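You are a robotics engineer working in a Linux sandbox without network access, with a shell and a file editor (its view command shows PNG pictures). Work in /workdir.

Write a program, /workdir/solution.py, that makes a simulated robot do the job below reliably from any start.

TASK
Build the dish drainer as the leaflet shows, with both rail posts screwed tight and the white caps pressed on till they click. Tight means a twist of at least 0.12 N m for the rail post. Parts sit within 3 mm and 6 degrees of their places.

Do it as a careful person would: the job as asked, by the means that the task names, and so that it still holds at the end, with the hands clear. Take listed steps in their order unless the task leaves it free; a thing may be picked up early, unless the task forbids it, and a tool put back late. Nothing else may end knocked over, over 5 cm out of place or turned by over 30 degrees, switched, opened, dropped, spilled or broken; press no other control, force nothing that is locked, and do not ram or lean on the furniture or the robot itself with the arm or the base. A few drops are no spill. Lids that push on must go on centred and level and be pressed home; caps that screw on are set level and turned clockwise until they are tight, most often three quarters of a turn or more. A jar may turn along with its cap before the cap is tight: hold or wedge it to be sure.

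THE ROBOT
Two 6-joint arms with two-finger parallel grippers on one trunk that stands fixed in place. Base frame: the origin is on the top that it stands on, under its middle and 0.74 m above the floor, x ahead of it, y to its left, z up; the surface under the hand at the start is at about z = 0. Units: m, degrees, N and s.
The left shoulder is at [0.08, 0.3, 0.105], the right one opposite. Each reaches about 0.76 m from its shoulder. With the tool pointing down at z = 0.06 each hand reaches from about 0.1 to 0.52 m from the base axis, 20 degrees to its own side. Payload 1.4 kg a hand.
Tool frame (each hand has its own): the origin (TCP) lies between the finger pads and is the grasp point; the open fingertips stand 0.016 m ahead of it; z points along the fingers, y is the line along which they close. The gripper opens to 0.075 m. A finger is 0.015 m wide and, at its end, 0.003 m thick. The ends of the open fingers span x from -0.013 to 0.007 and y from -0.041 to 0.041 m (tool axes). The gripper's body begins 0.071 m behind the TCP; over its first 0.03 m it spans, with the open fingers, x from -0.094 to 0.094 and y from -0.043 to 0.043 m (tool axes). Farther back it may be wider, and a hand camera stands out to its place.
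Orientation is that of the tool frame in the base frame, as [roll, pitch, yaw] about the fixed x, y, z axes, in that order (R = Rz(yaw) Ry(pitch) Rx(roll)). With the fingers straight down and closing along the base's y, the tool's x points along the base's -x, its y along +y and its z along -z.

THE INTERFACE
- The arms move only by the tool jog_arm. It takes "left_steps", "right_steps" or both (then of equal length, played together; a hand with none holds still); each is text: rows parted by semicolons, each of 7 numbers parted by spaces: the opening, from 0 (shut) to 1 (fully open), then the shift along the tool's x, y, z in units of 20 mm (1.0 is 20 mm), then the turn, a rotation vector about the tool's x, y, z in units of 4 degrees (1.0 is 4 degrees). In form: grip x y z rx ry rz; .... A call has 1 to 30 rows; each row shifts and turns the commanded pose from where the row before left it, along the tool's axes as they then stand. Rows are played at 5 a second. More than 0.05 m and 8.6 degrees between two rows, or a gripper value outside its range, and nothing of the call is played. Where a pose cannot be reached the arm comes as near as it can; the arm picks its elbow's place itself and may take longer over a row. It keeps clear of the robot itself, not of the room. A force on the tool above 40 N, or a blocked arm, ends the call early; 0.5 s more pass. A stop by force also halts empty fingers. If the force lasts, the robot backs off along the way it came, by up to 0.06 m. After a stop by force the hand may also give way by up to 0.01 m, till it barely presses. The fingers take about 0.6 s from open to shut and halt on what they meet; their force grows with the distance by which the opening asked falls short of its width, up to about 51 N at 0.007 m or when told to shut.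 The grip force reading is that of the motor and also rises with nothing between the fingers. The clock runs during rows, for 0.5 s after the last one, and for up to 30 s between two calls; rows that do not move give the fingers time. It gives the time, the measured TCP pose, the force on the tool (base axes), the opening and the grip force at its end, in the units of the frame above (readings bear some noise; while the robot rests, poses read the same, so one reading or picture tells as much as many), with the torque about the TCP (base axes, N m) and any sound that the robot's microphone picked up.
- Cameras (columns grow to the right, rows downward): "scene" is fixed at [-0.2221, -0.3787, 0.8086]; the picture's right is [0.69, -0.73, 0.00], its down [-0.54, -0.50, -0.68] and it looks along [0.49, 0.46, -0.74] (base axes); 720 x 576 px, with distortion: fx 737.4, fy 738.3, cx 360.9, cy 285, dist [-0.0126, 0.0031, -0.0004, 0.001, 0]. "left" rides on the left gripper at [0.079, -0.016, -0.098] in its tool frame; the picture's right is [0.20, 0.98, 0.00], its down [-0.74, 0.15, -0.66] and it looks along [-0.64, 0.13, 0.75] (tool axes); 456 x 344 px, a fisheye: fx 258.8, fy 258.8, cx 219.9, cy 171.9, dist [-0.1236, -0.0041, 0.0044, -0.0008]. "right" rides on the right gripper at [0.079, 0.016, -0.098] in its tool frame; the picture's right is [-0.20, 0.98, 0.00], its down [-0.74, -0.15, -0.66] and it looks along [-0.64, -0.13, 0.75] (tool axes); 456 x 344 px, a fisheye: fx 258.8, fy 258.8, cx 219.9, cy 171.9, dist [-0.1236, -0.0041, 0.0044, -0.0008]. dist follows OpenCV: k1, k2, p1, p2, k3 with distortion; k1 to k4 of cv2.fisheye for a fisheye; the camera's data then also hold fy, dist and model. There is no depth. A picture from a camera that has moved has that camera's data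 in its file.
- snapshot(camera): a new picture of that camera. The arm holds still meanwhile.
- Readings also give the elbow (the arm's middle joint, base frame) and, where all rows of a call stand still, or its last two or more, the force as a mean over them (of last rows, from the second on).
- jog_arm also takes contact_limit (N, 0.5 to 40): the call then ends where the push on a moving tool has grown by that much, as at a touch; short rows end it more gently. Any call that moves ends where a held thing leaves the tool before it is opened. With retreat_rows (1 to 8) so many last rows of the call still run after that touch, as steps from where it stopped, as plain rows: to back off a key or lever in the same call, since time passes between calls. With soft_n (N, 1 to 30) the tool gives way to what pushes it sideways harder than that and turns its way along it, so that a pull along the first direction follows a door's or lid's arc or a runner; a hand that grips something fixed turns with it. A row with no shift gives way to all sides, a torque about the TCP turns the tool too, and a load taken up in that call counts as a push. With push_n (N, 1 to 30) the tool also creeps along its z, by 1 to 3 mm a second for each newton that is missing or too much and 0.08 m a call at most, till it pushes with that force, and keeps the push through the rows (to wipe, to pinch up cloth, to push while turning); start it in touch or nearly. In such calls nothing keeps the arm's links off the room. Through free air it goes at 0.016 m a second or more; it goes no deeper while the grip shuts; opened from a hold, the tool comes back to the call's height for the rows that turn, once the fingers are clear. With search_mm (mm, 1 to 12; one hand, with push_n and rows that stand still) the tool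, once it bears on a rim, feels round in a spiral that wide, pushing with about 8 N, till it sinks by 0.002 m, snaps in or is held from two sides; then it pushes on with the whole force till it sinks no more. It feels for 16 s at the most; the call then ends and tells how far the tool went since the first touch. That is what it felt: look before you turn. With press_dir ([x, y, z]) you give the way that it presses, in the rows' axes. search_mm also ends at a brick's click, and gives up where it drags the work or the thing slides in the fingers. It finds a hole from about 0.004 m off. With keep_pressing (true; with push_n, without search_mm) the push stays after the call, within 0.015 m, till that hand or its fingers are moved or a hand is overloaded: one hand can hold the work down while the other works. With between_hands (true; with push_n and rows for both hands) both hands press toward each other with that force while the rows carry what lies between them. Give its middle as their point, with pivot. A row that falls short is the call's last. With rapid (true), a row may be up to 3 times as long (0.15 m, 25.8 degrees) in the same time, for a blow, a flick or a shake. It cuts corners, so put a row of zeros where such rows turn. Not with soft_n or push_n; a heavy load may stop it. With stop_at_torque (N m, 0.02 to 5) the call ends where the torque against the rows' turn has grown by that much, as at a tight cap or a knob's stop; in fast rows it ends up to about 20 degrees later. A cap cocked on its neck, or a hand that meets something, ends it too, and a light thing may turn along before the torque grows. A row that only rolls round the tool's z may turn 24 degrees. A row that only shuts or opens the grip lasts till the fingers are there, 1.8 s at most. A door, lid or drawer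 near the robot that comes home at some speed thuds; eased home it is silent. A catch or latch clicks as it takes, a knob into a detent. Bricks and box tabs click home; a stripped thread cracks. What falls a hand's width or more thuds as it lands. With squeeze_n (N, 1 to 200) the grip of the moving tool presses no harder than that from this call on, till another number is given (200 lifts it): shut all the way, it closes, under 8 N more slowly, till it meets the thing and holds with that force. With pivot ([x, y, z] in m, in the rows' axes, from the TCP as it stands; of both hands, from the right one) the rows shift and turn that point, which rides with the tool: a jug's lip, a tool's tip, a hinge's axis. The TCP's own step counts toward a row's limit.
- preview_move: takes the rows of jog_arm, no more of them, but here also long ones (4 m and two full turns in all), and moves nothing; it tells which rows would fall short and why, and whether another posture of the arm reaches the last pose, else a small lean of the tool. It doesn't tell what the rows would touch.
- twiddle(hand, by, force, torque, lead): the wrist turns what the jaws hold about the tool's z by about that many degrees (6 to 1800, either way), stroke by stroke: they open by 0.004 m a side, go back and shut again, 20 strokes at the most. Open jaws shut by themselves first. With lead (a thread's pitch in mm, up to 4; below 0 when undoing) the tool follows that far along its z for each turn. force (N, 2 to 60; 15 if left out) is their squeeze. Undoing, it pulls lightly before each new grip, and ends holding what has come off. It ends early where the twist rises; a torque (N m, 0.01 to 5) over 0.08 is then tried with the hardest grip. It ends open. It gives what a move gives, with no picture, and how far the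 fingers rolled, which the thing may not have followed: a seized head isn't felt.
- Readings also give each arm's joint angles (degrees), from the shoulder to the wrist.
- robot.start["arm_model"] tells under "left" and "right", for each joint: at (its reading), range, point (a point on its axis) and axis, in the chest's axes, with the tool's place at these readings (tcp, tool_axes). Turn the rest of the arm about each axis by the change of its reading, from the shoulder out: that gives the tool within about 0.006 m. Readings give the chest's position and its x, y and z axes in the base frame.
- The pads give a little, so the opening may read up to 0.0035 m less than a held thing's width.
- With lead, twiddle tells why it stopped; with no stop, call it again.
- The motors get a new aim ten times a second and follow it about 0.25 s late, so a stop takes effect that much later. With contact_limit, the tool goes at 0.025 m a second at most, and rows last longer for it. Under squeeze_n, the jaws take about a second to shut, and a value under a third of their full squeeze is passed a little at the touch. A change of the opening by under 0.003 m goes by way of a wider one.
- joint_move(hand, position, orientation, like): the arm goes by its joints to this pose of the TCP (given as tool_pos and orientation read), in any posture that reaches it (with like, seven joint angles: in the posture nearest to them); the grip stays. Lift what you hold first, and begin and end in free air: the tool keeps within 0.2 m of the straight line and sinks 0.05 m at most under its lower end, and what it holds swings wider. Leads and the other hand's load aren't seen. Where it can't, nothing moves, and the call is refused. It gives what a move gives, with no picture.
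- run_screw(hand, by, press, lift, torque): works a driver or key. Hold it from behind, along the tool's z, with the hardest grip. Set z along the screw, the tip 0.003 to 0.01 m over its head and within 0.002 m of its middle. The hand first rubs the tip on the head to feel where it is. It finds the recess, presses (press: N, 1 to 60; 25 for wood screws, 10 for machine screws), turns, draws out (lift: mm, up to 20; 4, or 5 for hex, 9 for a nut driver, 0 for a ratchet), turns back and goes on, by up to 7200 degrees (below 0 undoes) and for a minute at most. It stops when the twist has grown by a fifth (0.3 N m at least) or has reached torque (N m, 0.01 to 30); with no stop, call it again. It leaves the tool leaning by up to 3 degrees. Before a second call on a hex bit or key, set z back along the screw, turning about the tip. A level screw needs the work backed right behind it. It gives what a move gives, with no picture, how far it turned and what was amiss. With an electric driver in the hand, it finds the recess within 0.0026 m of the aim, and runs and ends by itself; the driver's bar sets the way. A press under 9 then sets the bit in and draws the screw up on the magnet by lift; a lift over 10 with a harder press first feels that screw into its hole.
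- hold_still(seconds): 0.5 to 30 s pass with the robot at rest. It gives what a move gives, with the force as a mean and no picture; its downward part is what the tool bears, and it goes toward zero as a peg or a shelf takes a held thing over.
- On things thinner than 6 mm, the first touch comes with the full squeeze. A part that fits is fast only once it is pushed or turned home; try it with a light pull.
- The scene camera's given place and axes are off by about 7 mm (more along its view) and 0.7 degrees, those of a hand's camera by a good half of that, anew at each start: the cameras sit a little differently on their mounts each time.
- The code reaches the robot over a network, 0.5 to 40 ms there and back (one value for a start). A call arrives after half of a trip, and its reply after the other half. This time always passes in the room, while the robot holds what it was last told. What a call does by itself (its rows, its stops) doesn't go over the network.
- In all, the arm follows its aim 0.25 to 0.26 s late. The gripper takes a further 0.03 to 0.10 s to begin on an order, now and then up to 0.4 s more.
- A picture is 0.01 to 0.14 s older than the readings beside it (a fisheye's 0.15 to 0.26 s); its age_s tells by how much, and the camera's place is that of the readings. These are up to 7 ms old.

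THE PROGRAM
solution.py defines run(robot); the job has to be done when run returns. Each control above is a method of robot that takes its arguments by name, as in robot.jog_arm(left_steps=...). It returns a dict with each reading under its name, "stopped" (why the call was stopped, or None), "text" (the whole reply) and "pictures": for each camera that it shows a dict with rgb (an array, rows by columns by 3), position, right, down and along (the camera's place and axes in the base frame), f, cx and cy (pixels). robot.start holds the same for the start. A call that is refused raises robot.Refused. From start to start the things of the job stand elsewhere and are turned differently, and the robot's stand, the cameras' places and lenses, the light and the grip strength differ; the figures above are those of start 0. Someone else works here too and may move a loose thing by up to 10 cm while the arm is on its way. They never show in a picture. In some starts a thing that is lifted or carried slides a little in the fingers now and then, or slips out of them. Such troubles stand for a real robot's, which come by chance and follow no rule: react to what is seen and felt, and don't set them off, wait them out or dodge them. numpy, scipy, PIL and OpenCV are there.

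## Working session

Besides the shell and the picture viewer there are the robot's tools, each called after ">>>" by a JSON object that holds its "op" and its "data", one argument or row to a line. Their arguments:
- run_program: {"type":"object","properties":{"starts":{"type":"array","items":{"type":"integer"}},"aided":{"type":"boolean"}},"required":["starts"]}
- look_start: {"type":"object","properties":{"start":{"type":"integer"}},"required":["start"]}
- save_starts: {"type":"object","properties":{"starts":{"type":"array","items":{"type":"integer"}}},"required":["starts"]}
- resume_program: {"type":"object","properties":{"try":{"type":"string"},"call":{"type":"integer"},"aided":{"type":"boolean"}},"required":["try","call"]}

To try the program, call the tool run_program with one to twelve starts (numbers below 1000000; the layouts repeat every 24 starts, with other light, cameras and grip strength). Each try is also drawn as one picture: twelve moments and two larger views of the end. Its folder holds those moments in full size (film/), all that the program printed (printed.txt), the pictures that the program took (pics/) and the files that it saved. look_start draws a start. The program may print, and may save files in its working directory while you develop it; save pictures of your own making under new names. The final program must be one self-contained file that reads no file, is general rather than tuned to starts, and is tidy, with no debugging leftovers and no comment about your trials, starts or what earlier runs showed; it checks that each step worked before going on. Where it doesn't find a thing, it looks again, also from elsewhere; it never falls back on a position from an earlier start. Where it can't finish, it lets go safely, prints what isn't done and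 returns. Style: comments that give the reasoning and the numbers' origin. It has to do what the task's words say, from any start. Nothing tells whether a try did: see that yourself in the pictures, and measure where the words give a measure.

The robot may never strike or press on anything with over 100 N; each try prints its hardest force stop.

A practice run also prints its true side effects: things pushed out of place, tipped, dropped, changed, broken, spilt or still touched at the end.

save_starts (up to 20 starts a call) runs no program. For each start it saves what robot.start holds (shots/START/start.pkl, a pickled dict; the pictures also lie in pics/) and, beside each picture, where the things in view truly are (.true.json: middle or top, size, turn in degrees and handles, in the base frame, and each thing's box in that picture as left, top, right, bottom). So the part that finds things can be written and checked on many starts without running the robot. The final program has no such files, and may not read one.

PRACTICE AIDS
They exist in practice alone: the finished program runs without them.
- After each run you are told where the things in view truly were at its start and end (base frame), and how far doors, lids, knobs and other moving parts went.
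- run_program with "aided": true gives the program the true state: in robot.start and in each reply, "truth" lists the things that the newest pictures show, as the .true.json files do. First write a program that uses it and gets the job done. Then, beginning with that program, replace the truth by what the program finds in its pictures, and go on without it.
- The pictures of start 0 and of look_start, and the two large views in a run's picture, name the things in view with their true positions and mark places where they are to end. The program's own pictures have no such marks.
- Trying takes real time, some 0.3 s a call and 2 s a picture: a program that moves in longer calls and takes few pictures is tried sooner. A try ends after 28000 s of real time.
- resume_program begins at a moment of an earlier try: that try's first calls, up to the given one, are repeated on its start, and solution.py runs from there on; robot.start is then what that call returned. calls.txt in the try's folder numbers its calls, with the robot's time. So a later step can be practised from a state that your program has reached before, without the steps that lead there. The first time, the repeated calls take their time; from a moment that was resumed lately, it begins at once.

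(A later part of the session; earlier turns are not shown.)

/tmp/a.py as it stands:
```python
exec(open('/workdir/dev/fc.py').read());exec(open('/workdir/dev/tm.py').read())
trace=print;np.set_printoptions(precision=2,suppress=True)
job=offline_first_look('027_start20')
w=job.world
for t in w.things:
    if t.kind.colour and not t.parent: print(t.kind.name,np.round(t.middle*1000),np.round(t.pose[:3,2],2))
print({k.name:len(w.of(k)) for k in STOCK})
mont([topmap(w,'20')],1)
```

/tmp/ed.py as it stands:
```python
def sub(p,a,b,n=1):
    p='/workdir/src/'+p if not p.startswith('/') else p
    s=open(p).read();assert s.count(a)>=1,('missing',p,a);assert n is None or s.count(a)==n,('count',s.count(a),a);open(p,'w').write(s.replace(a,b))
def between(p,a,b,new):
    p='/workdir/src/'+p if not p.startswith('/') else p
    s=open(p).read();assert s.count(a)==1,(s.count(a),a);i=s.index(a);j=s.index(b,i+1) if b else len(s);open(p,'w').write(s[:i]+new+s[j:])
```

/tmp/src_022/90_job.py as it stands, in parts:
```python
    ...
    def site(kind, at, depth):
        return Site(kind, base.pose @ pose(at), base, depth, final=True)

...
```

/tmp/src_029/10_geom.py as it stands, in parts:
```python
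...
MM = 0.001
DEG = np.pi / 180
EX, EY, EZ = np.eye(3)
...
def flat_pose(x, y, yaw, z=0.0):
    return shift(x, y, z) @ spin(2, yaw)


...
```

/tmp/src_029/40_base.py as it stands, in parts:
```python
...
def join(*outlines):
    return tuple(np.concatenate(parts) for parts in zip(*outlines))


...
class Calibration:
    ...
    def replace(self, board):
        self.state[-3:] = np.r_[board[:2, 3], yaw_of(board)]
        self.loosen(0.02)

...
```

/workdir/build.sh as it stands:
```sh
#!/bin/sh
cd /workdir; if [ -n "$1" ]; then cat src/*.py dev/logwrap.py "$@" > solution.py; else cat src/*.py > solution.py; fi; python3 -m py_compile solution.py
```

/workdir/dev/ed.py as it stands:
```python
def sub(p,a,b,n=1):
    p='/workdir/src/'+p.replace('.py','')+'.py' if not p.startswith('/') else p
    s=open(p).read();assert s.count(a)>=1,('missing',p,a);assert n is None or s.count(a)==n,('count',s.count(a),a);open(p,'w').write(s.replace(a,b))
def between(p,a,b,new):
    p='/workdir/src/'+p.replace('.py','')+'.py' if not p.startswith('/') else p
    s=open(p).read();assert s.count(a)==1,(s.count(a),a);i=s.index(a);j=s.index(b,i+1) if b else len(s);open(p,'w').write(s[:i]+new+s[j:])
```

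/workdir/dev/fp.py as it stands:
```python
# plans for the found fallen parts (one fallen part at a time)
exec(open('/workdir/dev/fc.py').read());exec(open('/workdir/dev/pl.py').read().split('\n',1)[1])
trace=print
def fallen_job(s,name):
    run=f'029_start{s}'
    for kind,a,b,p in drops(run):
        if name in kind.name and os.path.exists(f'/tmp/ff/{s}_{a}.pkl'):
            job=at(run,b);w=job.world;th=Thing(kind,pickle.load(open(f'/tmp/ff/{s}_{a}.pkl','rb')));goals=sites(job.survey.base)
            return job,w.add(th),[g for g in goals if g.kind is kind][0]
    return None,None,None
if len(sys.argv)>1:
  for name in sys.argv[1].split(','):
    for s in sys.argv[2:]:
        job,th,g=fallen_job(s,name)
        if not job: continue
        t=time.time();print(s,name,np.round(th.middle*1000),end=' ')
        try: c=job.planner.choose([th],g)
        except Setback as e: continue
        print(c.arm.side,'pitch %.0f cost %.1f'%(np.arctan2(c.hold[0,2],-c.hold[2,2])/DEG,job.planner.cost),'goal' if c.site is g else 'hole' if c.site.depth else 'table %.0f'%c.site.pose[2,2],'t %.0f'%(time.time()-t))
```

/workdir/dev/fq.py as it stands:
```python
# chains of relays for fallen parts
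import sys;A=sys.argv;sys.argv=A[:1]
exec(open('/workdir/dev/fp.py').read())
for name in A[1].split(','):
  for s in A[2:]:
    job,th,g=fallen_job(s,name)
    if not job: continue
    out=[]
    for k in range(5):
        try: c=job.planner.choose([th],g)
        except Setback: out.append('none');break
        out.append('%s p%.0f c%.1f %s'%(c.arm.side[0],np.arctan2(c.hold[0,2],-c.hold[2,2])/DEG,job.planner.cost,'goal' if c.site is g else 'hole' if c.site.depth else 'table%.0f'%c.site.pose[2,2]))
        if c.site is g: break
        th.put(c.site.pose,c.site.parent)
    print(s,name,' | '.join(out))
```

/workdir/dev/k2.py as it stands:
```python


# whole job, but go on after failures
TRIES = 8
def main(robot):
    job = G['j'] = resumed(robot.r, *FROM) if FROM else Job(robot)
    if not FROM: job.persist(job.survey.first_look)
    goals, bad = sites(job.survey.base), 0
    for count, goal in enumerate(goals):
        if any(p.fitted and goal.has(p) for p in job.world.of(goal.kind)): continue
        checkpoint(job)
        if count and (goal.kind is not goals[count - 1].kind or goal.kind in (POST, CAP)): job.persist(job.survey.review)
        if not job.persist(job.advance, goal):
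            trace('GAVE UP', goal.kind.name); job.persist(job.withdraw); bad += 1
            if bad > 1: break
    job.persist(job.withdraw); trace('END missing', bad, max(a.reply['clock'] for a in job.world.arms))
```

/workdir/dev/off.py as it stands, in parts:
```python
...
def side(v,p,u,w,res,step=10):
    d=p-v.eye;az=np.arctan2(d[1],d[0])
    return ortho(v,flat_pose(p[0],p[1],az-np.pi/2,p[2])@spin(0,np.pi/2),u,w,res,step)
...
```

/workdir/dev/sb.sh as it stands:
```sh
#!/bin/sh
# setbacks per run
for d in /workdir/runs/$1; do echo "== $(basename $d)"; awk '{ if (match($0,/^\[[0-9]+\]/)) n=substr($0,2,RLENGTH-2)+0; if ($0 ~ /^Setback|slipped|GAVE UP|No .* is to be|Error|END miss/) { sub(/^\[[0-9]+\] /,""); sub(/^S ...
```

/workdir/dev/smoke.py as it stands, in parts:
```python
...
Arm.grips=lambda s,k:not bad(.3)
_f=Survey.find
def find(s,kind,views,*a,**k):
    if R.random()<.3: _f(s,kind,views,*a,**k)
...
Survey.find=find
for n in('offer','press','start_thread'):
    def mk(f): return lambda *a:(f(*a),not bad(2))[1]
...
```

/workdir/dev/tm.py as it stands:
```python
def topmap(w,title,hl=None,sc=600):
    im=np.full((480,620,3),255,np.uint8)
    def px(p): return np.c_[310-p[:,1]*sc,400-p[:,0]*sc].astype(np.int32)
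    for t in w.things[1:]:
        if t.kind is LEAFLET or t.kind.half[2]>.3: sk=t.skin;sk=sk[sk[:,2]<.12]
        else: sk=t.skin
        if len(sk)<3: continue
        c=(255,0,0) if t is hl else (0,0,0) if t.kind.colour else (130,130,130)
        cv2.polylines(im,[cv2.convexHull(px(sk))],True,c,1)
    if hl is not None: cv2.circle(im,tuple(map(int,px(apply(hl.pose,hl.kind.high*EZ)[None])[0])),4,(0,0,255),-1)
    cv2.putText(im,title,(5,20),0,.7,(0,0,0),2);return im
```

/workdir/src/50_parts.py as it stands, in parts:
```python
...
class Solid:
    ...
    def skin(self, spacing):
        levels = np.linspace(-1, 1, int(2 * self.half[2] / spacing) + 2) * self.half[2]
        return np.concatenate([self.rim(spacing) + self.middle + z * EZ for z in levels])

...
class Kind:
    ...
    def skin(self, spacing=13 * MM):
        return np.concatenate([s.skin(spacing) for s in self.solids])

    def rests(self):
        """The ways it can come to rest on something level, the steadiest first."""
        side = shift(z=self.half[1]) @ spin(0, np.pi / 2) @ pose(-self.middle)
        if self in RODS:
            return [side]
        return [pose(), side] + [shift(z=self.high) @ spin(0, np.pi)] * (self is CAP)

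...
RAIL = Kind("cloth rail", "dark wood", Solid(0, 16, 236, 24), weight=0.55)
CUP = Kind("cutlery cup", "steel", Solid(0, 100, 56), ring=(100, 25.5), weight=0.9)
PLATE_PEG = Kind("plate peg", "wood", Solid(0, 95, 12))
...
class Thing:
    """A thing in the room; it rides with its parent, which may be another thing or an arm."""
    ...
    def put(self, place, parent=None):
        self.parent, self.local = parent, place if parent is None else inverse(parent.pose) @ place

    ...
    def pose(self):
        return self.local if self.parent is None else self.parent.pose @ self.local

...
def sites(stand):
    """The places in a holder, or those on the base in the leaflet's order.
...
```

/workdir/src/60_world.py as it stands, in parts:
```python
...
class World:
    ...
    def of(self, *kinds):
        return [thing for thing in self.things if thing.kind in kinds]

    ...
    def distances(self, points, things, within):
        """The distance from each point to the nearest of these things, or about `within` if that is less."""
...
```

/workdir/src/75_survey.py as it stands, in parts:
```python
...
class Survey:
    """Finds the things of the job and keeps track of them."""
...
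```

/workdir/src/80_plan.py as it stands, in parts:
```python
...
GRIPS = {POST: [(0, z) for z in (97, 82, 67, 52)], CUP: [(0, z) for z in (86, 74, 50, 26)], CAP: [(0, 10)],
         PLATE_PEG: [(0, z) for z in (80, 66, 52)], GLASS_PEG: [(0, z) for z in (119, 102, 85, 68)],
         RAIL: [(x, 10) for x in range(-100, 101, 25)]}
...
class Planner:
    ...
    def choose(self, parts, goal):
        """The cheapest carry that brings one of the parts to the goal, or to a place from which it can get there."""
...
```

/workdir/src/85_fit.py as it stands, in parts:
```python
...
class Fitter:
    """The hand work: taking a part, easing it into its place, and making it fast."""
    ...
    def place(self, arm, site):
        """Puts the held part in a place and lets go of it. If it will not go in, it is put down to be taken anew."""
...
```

View /workdir/v/m.png

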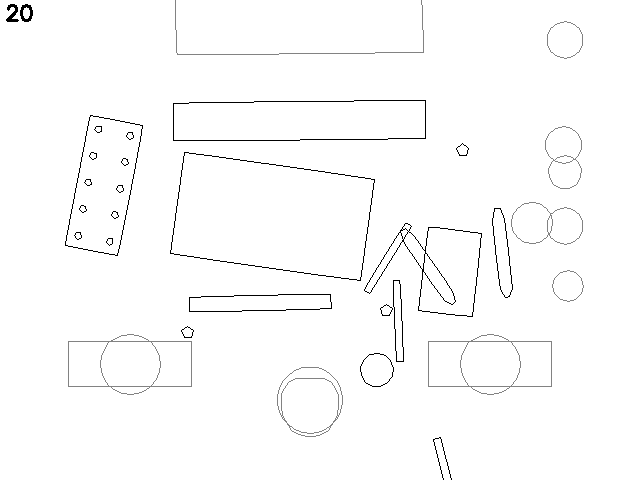

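```bash
cd /workdir && python3 - <<'E'
exec(open('/workdir/dev/ed.py').read())
between('60_world',"        inside = self.distances(skin[:, None]","        best = (rises + 3","""        inside = self.distances(skin * [1, 1, 0] + np.outer(heights - MM / 2, EZ)[:, None], self.things, MM) < 0
        ground = np.zeros(len(skin))
        for height, solid in zip(heights, inside):
            ground[solid & (height - ground < kind.width)] = height     # it lies under what leaves room for it
        along, slopes = place[:3, 2 if kind.round else 0], np.linspace(-0.5, 0.5, 101)
        rises = (ground - np.outer(slopes, (skin - middle)[:, :2] @ along[:2])).max(1)
""")
E
./build.sh dev/d1.py; cat >> /tmp/a.py <<'E'
for g in sites(job.survey.base):
    out=[]
    if g.kind is PLATE_PEG:
        th=[p for p in w.of(g.kind) if not p.fitted][0];th.put(g.pose,g.parent);th.fitted=True;continue
    for k in range(4):
        try: c=job.planner.choose([p for p in w.of(g.kind) if not p.fitted],g)
        except Setback: out.append('none');break
        out.append('%s %s p%.0f c%.1f %s'%(np.round(c.part.middle*1000),c.arm.side[0],np.arctan2(c.hold[0,2],-c.hold[2,2])/DEG,job.planner.cost,'goal' if c.site is g else 'hole' if c.site.depth else 'table%.0f'%c.site.pose[2,2]))
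        c.part.put(c.site.pose,c.site.parent)
        if c.site is g: c.part.fitted=True;break
    print('>',g.kind.name,' | '.join(out))
print('>',w.arms[1].limits/DEG)
E
python3 /tmp/a.py 2>&1 | grep -E "^[>{]|^rail post|^glass|no plan" | cut -c1-200
```

```text
rail post [ 220. -200.   33.] [ 0.82  0.57 -0.  ]
rail post [ 242. -322.   11.] [0.99 0.11 0.  ]
glass peg [ 132. -148.    6.] [1.   0.04 0.  ]
glass peg [ 237. -128.    6.] [ 0.86 -0.5  -0.  ]
glass peg [-130. -228.    6.] [0.97 0.24 0.  ]
{'holder of the plate pegs': 1, 'holder of the posts': 1, 'cloth rail': 1, 'cutlery cup': 1, 'cap': 3, 'rail post': 2, 'glass peg': 3, 'plate peg': 10}
> rail post [ 220. -200.   33.] l p50 c5.5 goal
> rail post [ 242. -322.   11.] r p66 c27.6 goal
> cloth rail [162.  83.   8.] r p42 c2.5 goal
> cutlery cup [  50. -112.   50.] r p26 c2.5 goal
> glass peg [ 237. -128.    6.] l p-46 c5.8 goal
> glass peg [-130. -228.    6.] r p58 c4.7 goal
> glass peg [ 132. -148.    6.] l p-46 c8.4 goal
> cap [ 149. -127.    9.] l p26 c3.1 goal
> cap [ 416. -255.    9.] r p26 c3.2 goal
> cap [113. 204.   9.] l p2 c19.3 table1 | [129.  42.   9.] r p26 c3.1 goal
> [[-148.    173.  ]
```

```bash
cd /workdir && python3 - <<'E'
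exec(open('/workdir/dev/ed.py').read())
between('/workdir/dev/smoke.py'.replace('.py','.py'),"_f=Survey.find\n","for n in('offer'","""def mkf(_f):
  def find(s,kind,views,*a,**k):
    if R.random()<.3: _f(s,kind,views,*a,**k)
    return Thing(kind,flat_pose(*R.uniform([.15,-.2,0],[.22,.2,3]))@kind.rests()[int(R.random()<.3 and kind in(CUP,RAIL))]) if kind in GRIPS else None
  return find
Survey.find=mkf(Survey.find);Survey.find_fallen=mkf(Survey.find_fallen)
_c=Fitter.caught;Fitter.caught=staticmethod(lambda arm:(_c(arm),not bad())[1])
""")
E
./build.sh dev/k2.py; (OMP_NUM_THREADS=1 python3 dev/smoke.py 0 0 &  OMP_NUM_THREADS=1 python3 dev/smoke.py 9 0.1; wait) 2>&1 | tail -20 | cut -c1-900
```

```text
[] 1026.5000000000005 594 17.707810640335083 Counter()
[] 1409.599999999997 797 25.33068609237671 Counter({'Setback: the plate peg is not between the fingers.': 1})
```

```bash
cd /workdir && rm -rf /tmp/src_030 && cp -r src /tmp/src_030
```

```text
(no output)
```

>>> {"op": "run_program", "data": {
  "starts": [8,12,13,15,16,17,19,20,1,5,24,46],
  "aided": true
}}

```text
start 8: the program ran to its end; ended at 1477 s after 816 calls; force stops 0; side effects: none; picture: runs/030_start8/film.png
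truly, at the start (base frame, m): drainer base middle [0.346, 0.171, 0.014], turned -91.0 degrees; plate peg middle [0.259, 0.492, 0.054], turned -70.0 degrees; plate peg middle [0.301, 0.507, 0.054], turned -70.0 degrees; plate peg middle [0.344, 0.522, 0.054], turned -70.0 degrees; plate peg middle [0.386, 0.537, 0.054], turned -70.0 degrees; plate peg middle [0.428, 0.552, 0.054], turned -70.0 degrees; plate peg middle [0.277, 0.441, 0.054], turned -70.0 degrees; plate peg middle [0.319, 0.456, 0.054], turned -70.0 degrees; plate peg middle [0.362, 0.471, 0.054], turned -70.0 degrees; plate peg middle [0.404, 0.486, 0.054], turned -70.0 degrees; plate peg middle [0.446, 0.502, 0.054], turned -70.0 degrees; glass peg middle [0.355, -0.071, 0.074], turned -96.0 degrees; glass peg middle [0.405, -0.076, 0.074], turned -96.0 degrees; glass peg middle [0.455, -0.081, 0.074], turned -96.0 degrees; cloth rail middle [0.173, 0.373, 0.008], turned -92.0 degrees; cutlery cup middle [0.107, -0.076, 0.05], turned 165.0 degrees
truly, at the end (base frame, m): drainer base middle [0.339, 0.169, 0.014], turned -90.0 degrees; plate peg middle [0.354, 0.224, 0.058], turned -132.0 degrees; plate peg middle [0.284, 0.184, 0.058], turned 180.0 degrees; plate peg middle [0.284, 0.264, 0.058], turned 155.0 degrees; plate peg middle [0.354, 0.144, 0.058], turned -107.0 degrees; plate peg middle [0.354, 0.184, 0.058], turned -132.0 degrees; plate peg middle [0.354, 0.264, 0.058], turned -119.0 degrees; plate peg middle [0.284, 0.144, 0.058], turned -120.0 degrees; plate peg middle [0.284, 0.224, 0.058], turned 179.0 degrees; glass peg middle [0.355, 0.104, 0.078], turned -48.0 degrees; glass peg middle [0.28, 0.104, 0.078], turned -58.0 degrees; glass peg middle [0.28, 0.039, 0.078], turned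 -76.0 degrees; cloth rail middle [0.407, 0.205, 0.151], turned 90.0 degrees; cutlery cup middle [0.369, 0.047, 0.06], turned 120.0 degrees; peg cap middle [0.355, 0.104, 0.144], turned -109.0 degrees; peg cap middle [0.28, 0.104, 0.144], turned 25.0 degrees

start 12: the program ran to its end; ended at 1444 s after 797 calls; force stops 0; side effects: none; picture: runs/030_start12/film.png
truly, at the start (base frame, m): drainer base middle [0.358, 0.082, 0.014], turned -91.0 degrees; plate peg middle [0.335, 0.427, 0.054], turned -98.0 degrees; plate peg middle [0.379, 0.421, 0.054], turned -98.0 degrees; plate peg middle [0.424, 0.415, 0.054], turned -98.0 degrees; plate peg middle [0.468, 0.409, 0.054], turned -98.0 degrees; plate peg middle [0.513, 0.403, 0.054], turned -98.0 degrees; plate peg middle [0.327, 0.374, 0.054], turned -98.0 degrees; plate peg middle [0.372, 0.368, 0.054], turned -98.0 degrees; plate peg middle [0.416, 0.362, 0.054], turned -98.0 degrees; plate peg middle [0.461, 0.355, 0.054], turned -98.0 degrees; plate peg middle [0.506, 0.349, 0.054], turned -98.0 degrees; glass peg middle [0.326, -0.157, 0.074], turned -89.0 degrees; glass peg middle [0.376, -0.157, 0.074], turned -89.0 degrees; glass peg middle [0.426, -0.156, 0.074], turned -89.0 degrees; cloth rail middle [0.202, 0.177, 0.008], turned 103.0 degrees; cutlery cup middle [0.115, -0.108, 0.05], turned -171.0 degrees
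truly, at the end (base frame, m): drainer base middle [0.348, 0.086, 0.014], turned -91.0 degrees; plate peg middle [0.365, 0.18, 0.058], turned 178.0 degrees; plate peg middle [0.293, 0.061, 0.058], turned 180.0 degrees; plate peg middle [0.293, 0.101, 0.058], turned -169.0 degrees; plate peg middle [0.294, 0.182, 0.058], turned 130.0 degrees; plate peg middle [0.295, 0.222, 0.058], turned 178.0 degrees; plate peg middle [0.363, 0.06, 0.058], turned -145.0 degrees; plate peg middle [0.363, 0.1, 0.058], turned -145.0 degrees; plate peg middle [0.364, 0.14, 0.058], turned -145.0 degrees; plate peg middle [0.365, 0.22, 0.058], turned -134.0 degrees; plate peg middle [0.294, 0.142, 0.058], turned -158.0 degrees; glass peg middle [0.362, 0.02, 0.078], turned -100.0 degrees; glass peg middle [0.287, 0.021, 0.078], turned -54.0 degrees; glass peg middle [0.286, -0.043, 0.078], turned -54.0 degrees; cloth rail middle [0.416, 0.119, 0.151], turned 89.0 degrees; cutlery cup middle [0.377, -0.037, 0.06], turned 177.0 degrees

start 13: the program ran to its end; ended at 1532 s after 827 calls; force stops 0; side effects: none; picture: runs/030_start13/film.png
truly, at the start (base frame, m): drainer base middle [0.317, 0.069, 0.014], turned 90.0 degrees; plate peg middle [0.208, 0.341, 0.054], turned -90.0 degrees; plate peg middle [0.253, 0.341, 0.054], turned -90.0 degrees; plate peg middle [0.298, 0.341, 0.054], turned -90.0 degrees; plate peg middle [0.343, 0.342, 0.054], turned -90.0 degrees; plate peg middle [0.388, 0.342, 0.054], turned -90.0 degrees; plate peg middle [0.208, 0.287, 0.054], turned -90.0 degrees; plate peg middle [0.253, 0.287, 0.054], turned -90.0 degrees; plate peg middle [0.298, 0.287, 0.054], turned -90.0 degrees; plate peg middle [0.343, 0.288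, 0.054], turned -90.0 degrees; plate peg middle [0.388, 0.288, 0.054], turned -90.0 degrees; glass peg middle [0.278, -0.169, 0.074], turned -96.0 degrees; glass peg middle [0.327, -0.174, 0.074], turned -96.0 degrees; glass peg middle [0.377, -0.179, 0.074], turned -96.0 degrees; cloth rail middle [0.076, 0.153, 0.008], turned 159.0 degrees; cutlery cup middle [0.146, -0.014, 0.05], turned 62.0 degrees
truly, at the end (base frame, m): drainer base middle [0.312, 0.062, 0.014], turned 90.0 degrees; plate peg middle [0.297, 0.047, 0.058], turned 60.0 degrees; plate peg middle [0.367, -0.074, 0.058], turned 143.0 degrees; plate peg middle [0.367, -0.033, 0.058], turned 168.0 degrees; plate peg middle [0.367, 0.047, 0.058], turned 180.0 degrees; plate peg middle [0.367, 0.087, 0.058], turned 168.0 degrees; plate peg middle [0.297, -0.073, 0.058], turned 85.0 degrees; plate peg middle [0.297, -0.033, 0.058], turned 96.0 degrees; plate peg middle [0.297, 0.007, 0.058], turned 36.0 degrees; plate peg middle [0.297, 0.087, 0.058], turned 36.0 degrees; plate peg middle [0.367, 0.007, 0.058], turned -180.0 degrees; glass peg middle [0.372, 0.192, 0.078], turned -105.0 degrees; glass peg middle [0.372, 0.127, 0.078], turned -55.0 degrees; glass peg middle [0.297, 0.126, 0.078], turned -12.0 degrees; cloth rail middle [0.244, 0.026, 0.151], turned 90.0 degrees; cutlery cup middle [0.282, 0.184, 0.06], turned 156.0 degrees

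start 15: the program ran to its end; ended at 1411 s after 785 calls; force stops 0; side effects: none; picture: runs/030_start15/film.png
truly, at the start (base frame, m): drainer base middle [0.371, 0.094, 0.014], turned -85.0 degrees; plate peg middle [0.209, 0.398, 0.054], turned -87.0 degrees; plate peg middle [0.254, 0.4, 0.054], turned -87.0 degrees; plate peg middle [0.299, 0.403, 0.054], turned -87.0 degrees; plate peg middle [0.344, 0.405, 0.054], turned -87.0 degrees; plate peg middle [0.167, 0.342, 0.054], turned -87.0 degrees; plate peg middle [0.212, 0.344, 0.054], turned -87.0 degrees; plate peg middle [0.257, 0.347, 0.054], turned -87.0 degrees; plate peg middle [0.302, 0.349, 0.054], turned -87.0 degrees; plate peg middle [0.347, 0.351, 0.054], turned -87.0 degrees; glass peg middle [0.323, -0.16, 0.074], turned -87.0 degrees; glass peg middle [0.373, -0.158, 0.074], turned -87.0 degrees; glass peg middle [0.423, -0.155, 0.074], turned -87.0 degrees; cloth rail middle [0.236, 0.093, 0.008], turned 89.0 degrees; cutlery cup middle [0.142, -0.089, 0.05], turned -112.0 degrees; peg cap middle [0.138, 0.174, 0.011], turned -86.0 degrees
truly, at the end (base frame, m): drainer base middle [0.366, 0.097, 0.014], turned -84.0 degrees; plate peg middle [0.314, 0.067, 0.058], turned 138.0 degrees; plate peg middle [0.368, 0.232, 0.058], turned 162.0 degrees; plate peg middle [0.306, 0.146, 0.058], turned 126.0 degrees; plate peg middle [0.302, 0.186, 0.058], turned 113.0 degrees; plate peg middle [0.298, 0.226, 0.058], turned 138.0 degrees; plate peg middle [0.384, 0.074, 0.058], turned 161.0 degrees; plate peg middle [0.38, 0.113, 0.058], turned -139.0 degrees; plate peg middle [0.376, 0.153, 0.058], turned -163.0 degrees; plate peg middle [0.372, 0.193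, 0.058], turned -139.0 degrees; plate peg middle [0.311, 0.106, 0.058], turned -162.0 degrees; glass peg middle [0.388, 0.034, 0.078], turned -92.0 degrees; glass peg middle [0.319, -0.038, 0.078], turned -52.0 degrees; glass peg middle [0.313, 0.026, 0.078], turned -52.0 degrees; cloth rail middle [0.43, 0.138, 0.151], turned 96.0 degrees; cutlery cup middle [0.408, -0.022, 0.06], turned -131.0 degrees

start 16: the program ran to its end; ended at 1467 s after 823 calls; force stops 0; side effects: none; picture: runs/030_start16/film.png
truly, at the start (base frame, m): drainer base middle [0.36, 0.192, 0.014], turned -92.0 degrees; plate peg middle [0.16, 0.522, 0.054], turned -108.0 degrees; plate peg middle [0.202, 0.508, 0.054], turned -108.0 degrees; plate peg middle [0.288, 0.48, 0.054], turned -108.0 degrees; plate peg middle [0.33, 0.465, 0.054], turned -108.0 degrees; plate peg middle [0.143, 0.471, 0.054], turned -108.0 degrees; plate peg middle [0.228, 0.443, 0.054], turned -108.0 degrees; plate peg middle [0.271, 0.428, 0.054], turned -108.0 degrees; plate peg middle [0.313, 0.414, 0.054], turned -108.0 degrees; glass peg middle [0.308, -0.051, 0.074], turned -83.0 degrees; glass peg middle [0.358, -0.045, 0.074], turned -83.0 degrees; glass peg middle [0.407, -0.038, 0.074], turned -83.0 degrees; cloth rail middle [0.216, 0.193, 0.008], turned -99.0 degrees; cutlery cup middle [0.101, 0.044, 0.05], turned 80.0 degrees; peg cap middle [0.134, 0.211, 0.011], turned 177.0 degrees; peg cap middle [0.22, -0.119, 0.011], turned -113.0 degrees
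truly, at the end (base frame, m): drainer base middle [0.352, 0.19, 0.014], turned -92.0 degrees; plate peg middle [0.302, 0.327, 0.058], turned 130.0 degrees; plate peg middle [0.3, 0.287, 0.058], turned 118.0 degrees; plate peg middle [0.299, 0.247, 0.058], turned 93.0 degrees; plate peg middle [0.296, 0.166, 0.058], turned 154.0 degrees; plate peg middle [0.298, 0.207, 0.058], turned -86.0 degrees; plate peg middle [0.371, 0.324, 0.058], turned 155.0 degrees; plate peg middle [0.37, 0.285, 0.058], turned 144.0 degrees; plate peg middle [0.368, 0.204, 0.058], turned 168.0 degrees; plate peg middle [0.367, 0.164, 0.058], turned 179.0 degrees; plate peg middle [0.369, 0.244, 0.058], turned -157.0 degrees; glass peg middle [0.366, 0.124, 0.078], turned -36.0 degrees; glass peg middle [0.291, 0.127, 0.078], turned -58.0 degrees; glass peg middle [0.289, 0.062, 0.078], turned -58.0 degrees; cloth rail middle [0.422, 0.222, 0.151], turned 88.0 degrees; cutlery cup middle [0.379, 0.067, 0.06], turned -23.0 degrees

start 17: the program ran to its end; ended at 1472 s after 828 calls; force stops 0; side effects: none; picture: runs/030_start17/film.png
truly, at the start (base frame, m): drainer base middle [0.355, 0.082, 0.014], turned -87.0 degrees; plate peg middle [0.194, 0.354, 0.054], turned -93.0 degrees; plate peg middle [0.239, 0.351, 0.054], turned -93.0 degrees; plate peg middle [0.284, 0.349, 0.054], turned -93.0 degrees; plate peg middle [0.329, 0.347, 0.054], turned -93.0 degrees; plate peg middle [0.373, 0.345, 0.054], turned -93.0 degrees; plate peg middle [0.191, 0.3, 0.054], turned -93.0 degrees; plate peg middle [0.236, 0.298, 0.054], turned -93.0 degrees; plate peg middle [0.281, 0.295, 0.054], turned -93.0 degrees; plate peg middle [0.326, 0.293, 0.054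], turned -93.0 degrees; plate peg middle [0.371, 0.291, 0.054], turned -93.0 degrees; glass peg middle [0.372, -0.164, 0.074], turned -81.0 degrees; glass peg middle [0.421, -0.157, 0.074], turned -81.0 degrees; glass peg middle [0.47, -0.149, 0.074], turned -81.0 degrees; cloth rail middle [0.176, 0.433, 0.008], turned -6.0 degrees; cutlery cup middle [0.058, -0.109, 0.05], turned 159.0 degrees
truly, at the end (base frame, m): drainer base middle [0.347, 0.084, 0.014], turned -86.0 degrees; plate peg middle [0.353, 0.219, 0.058], turned -152.0 degrees; plate peg middle [0.294, 0.055, 0.058], turned -116.0 degrees; plate peg middle [0.292, 0.095, 0.058], turned -176.0 degrees; plate peg middle [0.286, 0.175, 0.058], turned 172.0 degrees; plate peg middle [0.283, 0.215, 0.058], turned -176.0 degrees; plate peg middle [0.364, 0.06, 0.058], turned -140.0 degrees; plate peg middle [0.361, 0.1, 0.058], turned -151.0 degrees; plate peg middle [0.358, 0.139, 0.058], turned -141.0 degrees; plate peg middle [0.356, 0.179, 0.058], turned -130.0 degrees; plate peg middle [0.288, 0.135, 0.058], turned 173.0 degrees; glass peg middle [0.367, 0.02, 0.078], turned -96.0 degrees; glass peg middle [0.297, -0.05, 0.078], turned -54.0 degrees; glass peg middle [0.292, 0.015, 0.078], turned -49.0 degrees; cloth rail middle [0.412, 0.123, 0.151], turned 94.0 degrees; cutlery cup middle [0.386, -0.037, 0.06], turned 122.0 degrees

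start 19: the program ran to its end; ended at 1470 s after 810 calls; force stops 0; side effects: none; picture: runs/030_start19/film.png
truly, at the start (base frame, m): drainer base middle [0.344, 0.115, 0.014], turned -85.0 degrees; plate peg middle [0.241, 0.374, 0.054], turned -81.0 degrees; plate peg middle [0.286, 0.381, 0.054], turned -81.0 degrees; plate peg middle [0.33, 0.388, 0.054], turned -81.0 degrees; plate peg middle [0.375, 0.395, 0.054], turned -81.0 degrees; plate peg middle [0.419, 0.401, 0.054], turned -81.0 degrees; plate peg middle [0.25, 0.321, 0.054], turned -81.0 degrees; plate peg middle [0.294, 0.327, 0.054], turned -81.0 degrees; plate peg middle [0.339, 0.334, 0.054], turned -81.0 degrees; plate peg middle [0.383, 0.341, 0.054], turned -81.0 degrees; plate peg middle [0.427, 0.348, 0.054], turned -81.0 degrees; glass peg middle [0.428, -0.133, 0.074], turned -127.0 degrees; glass peg middle [0.468, -0.162, 0.074], turned -127.0 degrees; cloth rail middle [0.207, 0.085, 0.008], turned -88.0 degrees; cutlery cup middle [0.193, -0.142, 0.05], turned -136.0 degrees; peg cap middle [0.242, -0.226, 0.011], turned 32.0 degrees
truly, at the end (base frame, m): drainer base middle [0.338, 0.117, 0.014], turned -83.0 degrees; plate peg middle [0.346, 0.173, 0.058], turned -165.0 degrees; plate peg middle [0.337, 0.252, 0.058], turned -114.0 degrees; plate peg middle [0.282, 0.125, 0.058], turned 162.0 degrees; plate peg middle [0.272, 0.205, 0.058], turned 163.0 degrees; plate peg middle [0.267, 0.244, 0.058], turned 115.0 degrees; plate peg middle [0.355, 0.094, 0.058], turned -151.0 degrees; plate peg middle [0.351, 0.134, 0.058], turned -126.0 degrees; plate peg middle [0.342, 0.213, 0.058], turned -126.0 degrees; plate peg middle [0.286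, 0.086, 0.058], turned -137.0 degrees; plate peg middle [0.276, 0.165, 0.058], turned -173.0 degrees; glass peg middle [0.36, 0.054, 0.078], turned -138.0 degrees; glass peg middle [0.294, -0.019, 0.078], turned -97.0 degrees; glass peg middle [0.286, 0.045, 0.078], turned -95.0 degrees; cloth rail middle [0.401, 0.159, 0.151], turned -83.0 degrees; cutlery cup middle [0.382, -0.002, 0.06], turned -114.0 degrees

start 20: the program ran to its end; ended at 1744 s after 900 calls; force stops 0; side effects: du coarse was pushed out of place; picture: runs/030_start20/film.png
truly, at the start (base frame, m): drainer base middle [0.302, 0.064, 0.014], turned -97.0 degrees; plate peg middle [0.267, 0.387, 0.054], turned -100.0 degrees; plate peg middle [0.311, 0.379, 0.054], turned -100.0 degrees; plate peg middle [0.355, 0.371, 0.054], turned -100.0 degrees; plate peg middle [0.4, 0.362, 0.054], turned -100.0 degrees; plate peg middle [0.444, 0.354, 0.054], turned -100.0 degrees; plate peg middle [0.257, 0.334, 0.054], turned -100.0 degrees; plate peg middle [0.301, 0.326, 0.054], turned -100.0 degrees; plate peg middle [0.346, 0.317, 0.054], turned -100.0 degrees; plate peg middle [0.39, 0.309, 0.054], turned -100.0 degrees; plate peg middle [0.434, 0.301, 0.054], turned -100.0 degrees; glass peg middle [-0.13, -0.231, 0.006], turned 104.0 degrees; glass peg middle [0.13, -0.148, 0.006], turned -87.0 degrees; glass peg middle [0.236, -0.127, 0.006], turned 60.0 degrees; cloth rail middle [0.158, 0.083, 0.008], turned -88.0 degrees; cutlery cup middle [0.049, -0.112, 0.05], turned -7.0 degrees
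truly, at the end (base frame, m): drainer base middle [0.292, 0.065, 0.014], turned -96.0 degrees; plate peg middle [0.32, 0.198, 0.058], turned -174.0 degrees; plate peg middle [0.235, 0.046, 0.058], turned 162.0 degrees; plate peg middle [0.238, 0.085, 0.058], turned 175.0 degrees; plate peg middle [0.246, 0.165, 0.058], turned 162.0 degrees; plate peg middle [0.25, 0.205, 0.058], turned -54.0 degrees; plate peg middle [0.304, 0.039, 0.058], turned -162.0 degrees; plate peg middle [0.308, 0.079, 0.058], turned -150.0 degrees; plate peg middle [0.312, 0.119, 0.058], turned -138.0 degrees; plate peg middle [0.316, 0.159, 0.058], turned -138.0 degrees; plate peg middle [0.242, 0.126, 0.058], turned 174.0 degrees; glass peg middle [0.226, 0.007, 0.078], turned -130.0 degrees; glass peg middle [0.219, -0.058, 0.078], turned -42.0 degrees; glass peg middle [0.3, -0.001, 0.078], turned -106.0 degrees; cloth rail middle [0.362, 0.093, 0.151], turned -96.0 degrees; cutlery cup middle [0.309, -0.06, 0.06], turned -28.0 degrees

start 1: the program ran to its end; ended at 1569 s after 875 calls; force stops 0; side effects: none; picture: runs/030_start1/film.png
truly, at the start (base frame, m): drainer base middle [0.372, 0.199, 0.014], turned -85.0 degrees; plate peg middle [0.248, 0.473, 0.054], turned -89.0 degrees; plate peg middle [0.293, 0.474, 0.054], turned -89.0 degrees; plate peg middle [0.338, 0.475, 0.054], turned -89.0 degrees; plate peg middle [0.383, 0.476, 0.054], turned -89.0 degrees; plate peg middle [0.428, 0.477, 0.054], turned -89.0 degrees; plate peg middle [0.249, 0.419, 0.054], turned -89.0 degrees; plate peg middle [0.294, 0.42, 0.054], turned -89.0 degrees; plate peg middle [0.339, 0.421, 0.054], turned -89.0 degrees; plate peg middle [0.384, 0.422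, 0.054], turned -89.0 degrees; plate peg middle [0.429, 0.423, 0.054], turned -89.0 degrees; glass peg middle [0.325, -0.023, 0.074], turned -88.0 degrees; glass peg middle [0.375, -0.021, 0.074], turned -88.0 degrees; glass peg middle [0.424, -0.019, 0.074], turned -88.0 degrees; cloth rail middle [0.202, 0.26, 0.008], turned -77.0 degrees; cutlery cup middle [0.206, -0.058, 0.05], turned -136.0 degrees
truly, at the end (base frame, m): drainer base middle [0.367, 0.198, 0.014], turned -86.0 degrees; plate peg middle [0.375, 0.294, 0.058], turned -163.0 degrees; plate peg middle [0.314, 0.169, 0.058], turned -164.0 degrees; plate peg middle [0.308, 0.248, 0.058], turned 149.0 degrees; plate peg middle [0.305, 0.288, 0.058], turned 148.0 degrees; plate peg middle [0.302, 0.328, 0.058], turned -31.0 degrees; plate peg middle [0.384, 0.174, 0.058], turned -151.0 degrees; plate peg middle [0.381, 0.214, 0.058], turned -139.0 degrees; plate peg middle [0.378, 0.254, 0.058], turned -128.0 degrees; plate peg middle [0.371, 0.334, 0.058], turned -129.0 degrees; plate peg middle [0.311, 0.209, 0.058], turned -174.0 degrees; glass peg middle [0.387, 0.135, 0.078], turned -10.0 degrees; glass peg middle [0.318, 0.063, 0.078], turned -96.0 degrees; glass peg middle [0.312, 0.129, 0.078], turned -142.0 degrees; cloth rail middle [0.432, 0.239, 0.151], turned -86.0 degrees; cutlery cup middle [0.406, 0.078, 0.06], turned -155.0 degrees

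start 5: the program ran to its end; ended at 1442 s after 792 calls; force stops 0; side effects: none; picture: runs/030_start5/film.png
truly, at the start (base frame, m): drainer base middle [0.381, 0.094, 0.014], turned -88.0 degrees; plate peg middle [0.287, 0.418, 0.054], turned -99.0 degrees; plate peg middle [0.332, 0.412, 0.054], turned -99.0 degrees; plate peg middle [0.376, 0.405, 0.054], turned -99.0 degrees; plate peg middle [0.421, 0.398, 0.054], turned -99.0 degrees; plate peg middle [0.465, 0.392, 0.054], turned -99.0 degrees; plate peg middle [0.279, 0.365, 0.054], turned -99.0 degrees; plate peg middle [0.324, 0.358, 0.054], turned -99.0 degrees; plate peg middle [0.368, 0.352, 0.054], turned -99.0 degrees; plate peg middle [0.413, 0.345, 0.054], turned -99.0 degrees; plate peg middle [0.457, 0.338, 0.054], turned -99.0 degrees; glass peg middle [0.275, -0.143, 0.074], turned -86.0 degrees; glass peg middle [0.325, -0.14, 0.074], turned -86.0 degrees; glass peg middle [0.375, -0.137, 0.074], turned -86.0 degrees; cloth rail middle [0.232, 0.147, 0.008], turned -82.0 degrees; cutlery cup middle [0.131, -0.02, 0.05], turned -81.0 degrees
truly, at the end (base frame, m): drainer base middle [0.374, 0.097, 0.014], turned -88.0 degrees; plate peg middle [0.32, 0.069, 0.058], turned -177.0 degrees; plate peg middle [0.317, 0.149, 0.058], turned 171.0 degrees; plate peg middle [0.39, 0.072, 0.058], turned -144.0 degrees; plate peg middle [0.389, 0.112, 0.058], turned -141.0 degrees; plate peg middle [0.387, 0.152, 0.058], turned -142.0 degrees; plate peg middle [0.386, 0.192, 0.058], turned -142.0 degrees; plate peg middle [0.319, 0.109, 0.058], turned -179.0 degrees; glass peg middle [0.392, 0.032, 0.078], turned -97.0 degrees; glass peg middle [0.32, -0.036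, 0.078], turned -74.0 degrees; glass peg middle [0.317, 0.029, 0.078], turned -69.0 degrees; cloth rail middle [0.441, 0.134, 0.151], turned -88.0 degrees; cutlery cup middle [0.41, -0.025, 0.06], turned -122.0 degrees; peg cap middle [0.32, -0.036, 0.144], turned -110.0 degrees; peg cap middle [0.392, 0.032, 0.144], turned 108.0 degrees; peg cap middle [0.161, -0.325, 0.011], turned -79.0 degrees

start 24: the program ran to its end; ended at 1498 s after 840 calls; force stops 0; side effects: none; picture: runs/030_start24/film.png
truly, at the start (base frame, m): drainer base middle [0.385, 0.076, 0.014], turned -91.0 degrees; plate peg middle [0.253, 0.38, 0.054], turned -83.0 degrees; plate peg middle [0.298, 0.385, 0.054], turned -83.0 degrees; plate peg middle [0.343, 0.391, 0.054], turned -83.0 degrees; plate peg middle [0.387, 0.397, 0.054], turned -83.0 degrees; plate peg middle [0.432, 0.403, 0.054], turned -83.0 degrees; plate peg middle [0.26, 0.326, 0.054], turned -83.0 degrees; plate peg middle [0.305, 0.332, 0.054], turned -83.0 degrees; plate peg middle [0.349, 0.338, 0.054], turned -83.0 degrees; plate peg middle [0.394, 0.343, 0.054], turned -83.0 degrees; plate peg middle [0.439, 0.349, 0.054], turned -83.0 degrees; glass peg middle [0.34, -0.137, 0.074], turned -110.0 degrees; glass peg middle [0.387, -0.154, 0.074], turned -110.0 degrees; glass peg middle [0.434, -0.171, 0.074], turned -110.0 degrees; cloth rail middle [0.245, 0.108, 0.008], turned -92.0 degrees; cutlery cup middle [0.045, -0.093, 0.05], turned 99.0 degrees
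truly, at the end (base frame, m): drainer base middle [0.378, 0.081, 0.014], turned -90.0 degrees; plate peg middle [0.393, 0.136, 0.058], turned -169.0 degrees; plate peg middle [0.393, 0.216, 0.058], turned -120.0 degrees; plate peg middle [0.323, 0.096, 0.058], turned -180.0 degrees; plate peg middle [0.323, 0.176, 0.058], turned -158.0 degrees; plate peg middle [0.323, 0.216, 0.058], turned -179.0 degrees; plate peg middle [0.392, 0.056, 0.058], turned -130.0 degrees; plate peg middle [0.392, 0.096, 0.058], turned -132.0 degrees; plate peg middle [0.393, 0.176, 0.058], turned -132.0 degrees; plate peg middle [0.322, 0.056, 0.058], turned -133.0 degrees; plate peg middle [0.322, 0.136, 0.058], turned -168.0 degrees; glass peg middle [0.393, 0.016, 0.078], turned -126.0 degrees; glass peg middle [0.318, 0.017, 0.078], turned -80.0 degrees; glass peg middle [0.317, -0.049, 0.078], turned -77.0 degrees; cloth rail middle [0.446, 0.116, 0.151], turned -90.0 degrees; cutlery cup middle [0.407, -0.042, 0.06], turned 9.0 degrees

start 46: the program ran to its end; ended at 1680 s after 883 calls; force stops 0; side effects: none; picture: runs/030_start46/film.png
truly, at the start (base frame, m): drainer base middle [0.373, 0.025, 0.014], turned 87.0 degrees; plate peg middle [0.185, 0.336, 0.054], turned -73.0 degrees; plate peg middle [0.228, 0.349, 0.054], turned -73.0 degrees; plate peg middle [0.271, 0.362, 0.054], turned -73.0 degrees; plate peg middle [0.314, 0.376, 0.054], turned -73.0 degrees; plate peg middle [0.357, 0.389, 0.054], turned -73.0 degrees; plate peg middle [0.2, 0.284, 0.054], turned -73.0 degrees; plate peg middle [0.243, 0.298, 0.054], turned -73.0 degrees; plate peg middle [0.286, 0.311, 0.054], turned -73.0 degrees; plate peg middle [0.329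, 0.324, 0.054], turned -73.0 degrees; plate peg middle [0.372, 0.337, 0.054], turned -73.0 degrees; glass peg middle [0.315, -0.191, 0.074], turned -102.0 degrees; glass peg middle [0.364, -0.201, 0.074], turned -102.0 degrees; glass peg middle [0.413, -0.212, 0.074], turned -102.0 degrees; cloth rail middle [0.239, 0.1, 0.008], turned -84.0 degrees; cutlery cup middle [0.143, -0.114, 0.05], turned 140.0 degrees
truly, at the end (base frame, m): drainer base middle [0.367, 0.025, 0.014], turned 86.0 degrees; plate peg middle [0.351, 0.011, 0.058], turned 33.0 degrees; plate peg middle [0.354, 0.051, 0.058], turned 20.0 degrees; plate peg middle [0.415, -0.074, 0.058], turned 152.0 degrees; plate peg middle [0.42, 0.007, 0.058], turned 152.0 degrees; plate peg middle [0.423, 0.046, 0.058], turned 103.0 degrees; plate peg middle [0.343, -0.109, 0.058], turned 104.0 degrees; plate peg middle [0.346, -0.069, 0.058], turned 92.0 degrees; plate peg middle [0.348, -0.029, 0.058], turned 80.0 degrees; plate peg middle [0.412, -0.113, 0.058], turned 164.0 degrees; plate peg middle [0.418, -0.033, 0.058], turned -173.0 degrees; glass peg middle [0.435, 0.151, 0.078], turned -61.0 degrees; glass peg middle [0.431, 0.086, 0.078], turned -106.0 degrees; glass peg middle [0.356, 0.091, 0.078], turned -79.0 degrees; cloth rail middle [0.296, -0.005, 0.151], turned -94.0 degrees; cutlery cup middle [0.344, 0.149, 0.06], turned -120.0 degrees
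```

```bash
cd /workdir; dev/sb.sh '030_*'; python3 dev/offers.py '030_*' | tail -12; grep -h "wiggled" runs/030_*/out.txt | awk '{k=$3" "$4; v[k]=v[k]" "$5} END{for(k in v) print k, v[k]}' | python3 -c "
import sys,numpy as np
for l in sys.stdin:
    p=l.split();v=np.sort(np.array(p[2:],float));print(p[:2],len(v),np.median(v),v[-12:])"; (ls -d runs/030_* | OMP_NUM_THREADS=1 xargs -P2 -n1 python3 dev/rep.py > /tmp/rep.log 2>&1 &)
```

```text
== 030_start1
 END missing 0 1568.70 875
== 030_start12
 END missing 0 1444.40 797
== 030_start13
 rail post does not show where it was. 67
 right arm was held up (out of reach). 752
 there is no room for the left hand. 813,815,817,819,821,823,825,827
 GAVE UP cap 827
 END missing 1 1531.50 827
== 030_start15
 END missing 0 1410.80 785
== 030_start16
 END missing 0 1466.90 823
== 030_start17
 cutlery cup does not show where it was. 340
 END missing 0 1471.90 828
== 030_start19
 END missing 0 1470.10 810
== 030_start20
 left arm was held up (out of reach). 827,838,849,858,865,872,883,897
 GAVE UP cap 897
 END missing 1 1743.50 900
== 030_start24
 END missing 0 1498.50 840
== 030_start46
 rail post does not show where it was. 72
 cloth rail is not seen to sit in its place. 322
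 glass peg does not show where it was. 665
 END missing 0 1680.10 883
== 030_start5
 cap does not show where it was. 776
 no grasp brings the cap to its place. 791,791,791,791,791,791,791
 GAVE UP cap 791
 END missing 1 1442.20 792
== 030_start8
 cap does not show where it was. 750
 END missing 0 1477.20 816
cutlery cup pull 12 12
glass peg push 1 1
glass peg pull 35 35
plate peg push 2 2
plate peg pull 118 119
rail post push 2 2
rail post pull 28 28
030_start1 583 plate p 58 -1 give -5.02 8.55 3.41 L 0 | -6 0 -0 | 14 -4 -17 | 14 -6 -20 | FAIL
030_start1 835 cap 42 1 give -2.36 4.91 6.3 L 0 | -6 -1 -0 | 14 1 -2 | -1 -1 -1 | FAIL
030_start16 756 cap 42 1 give -2.47 4.9 6.41 L 0 | -7 1 -1 | 12 -3 -3 | -0 -0 -1 | FAIL
030_start19 783 cap 34 1 give -2.1 2.97 7.04 L 0 | -7 1 -1 | 14 2 -3 | -5 1 -2 | FAIL
030_start8 278 cloth r 34 1 give 1.85 2.9 7.3 L 0 | -5 -0 0 | 2 -0 1 | 2 -0 -1 | FAIL
['glass', 'peg'] 36 4.025 [4.52 4.56 4.63 4.7  4.81 4.88 4.97 4.98 5.01 5.32 5.38 5.61]
['rail', 'post'] 24 2.795 [2.84 2.85 3.26 3.42 3.47 3.59 3.62 3.75 3.84 3.95 3.96 3.98]
['plate', 'peg'] 120 2.915 [4.04 4.14 4.21 4.24 4.27 4.35 4.36 4.41 4.59 4.71 4.8  4.83]
```

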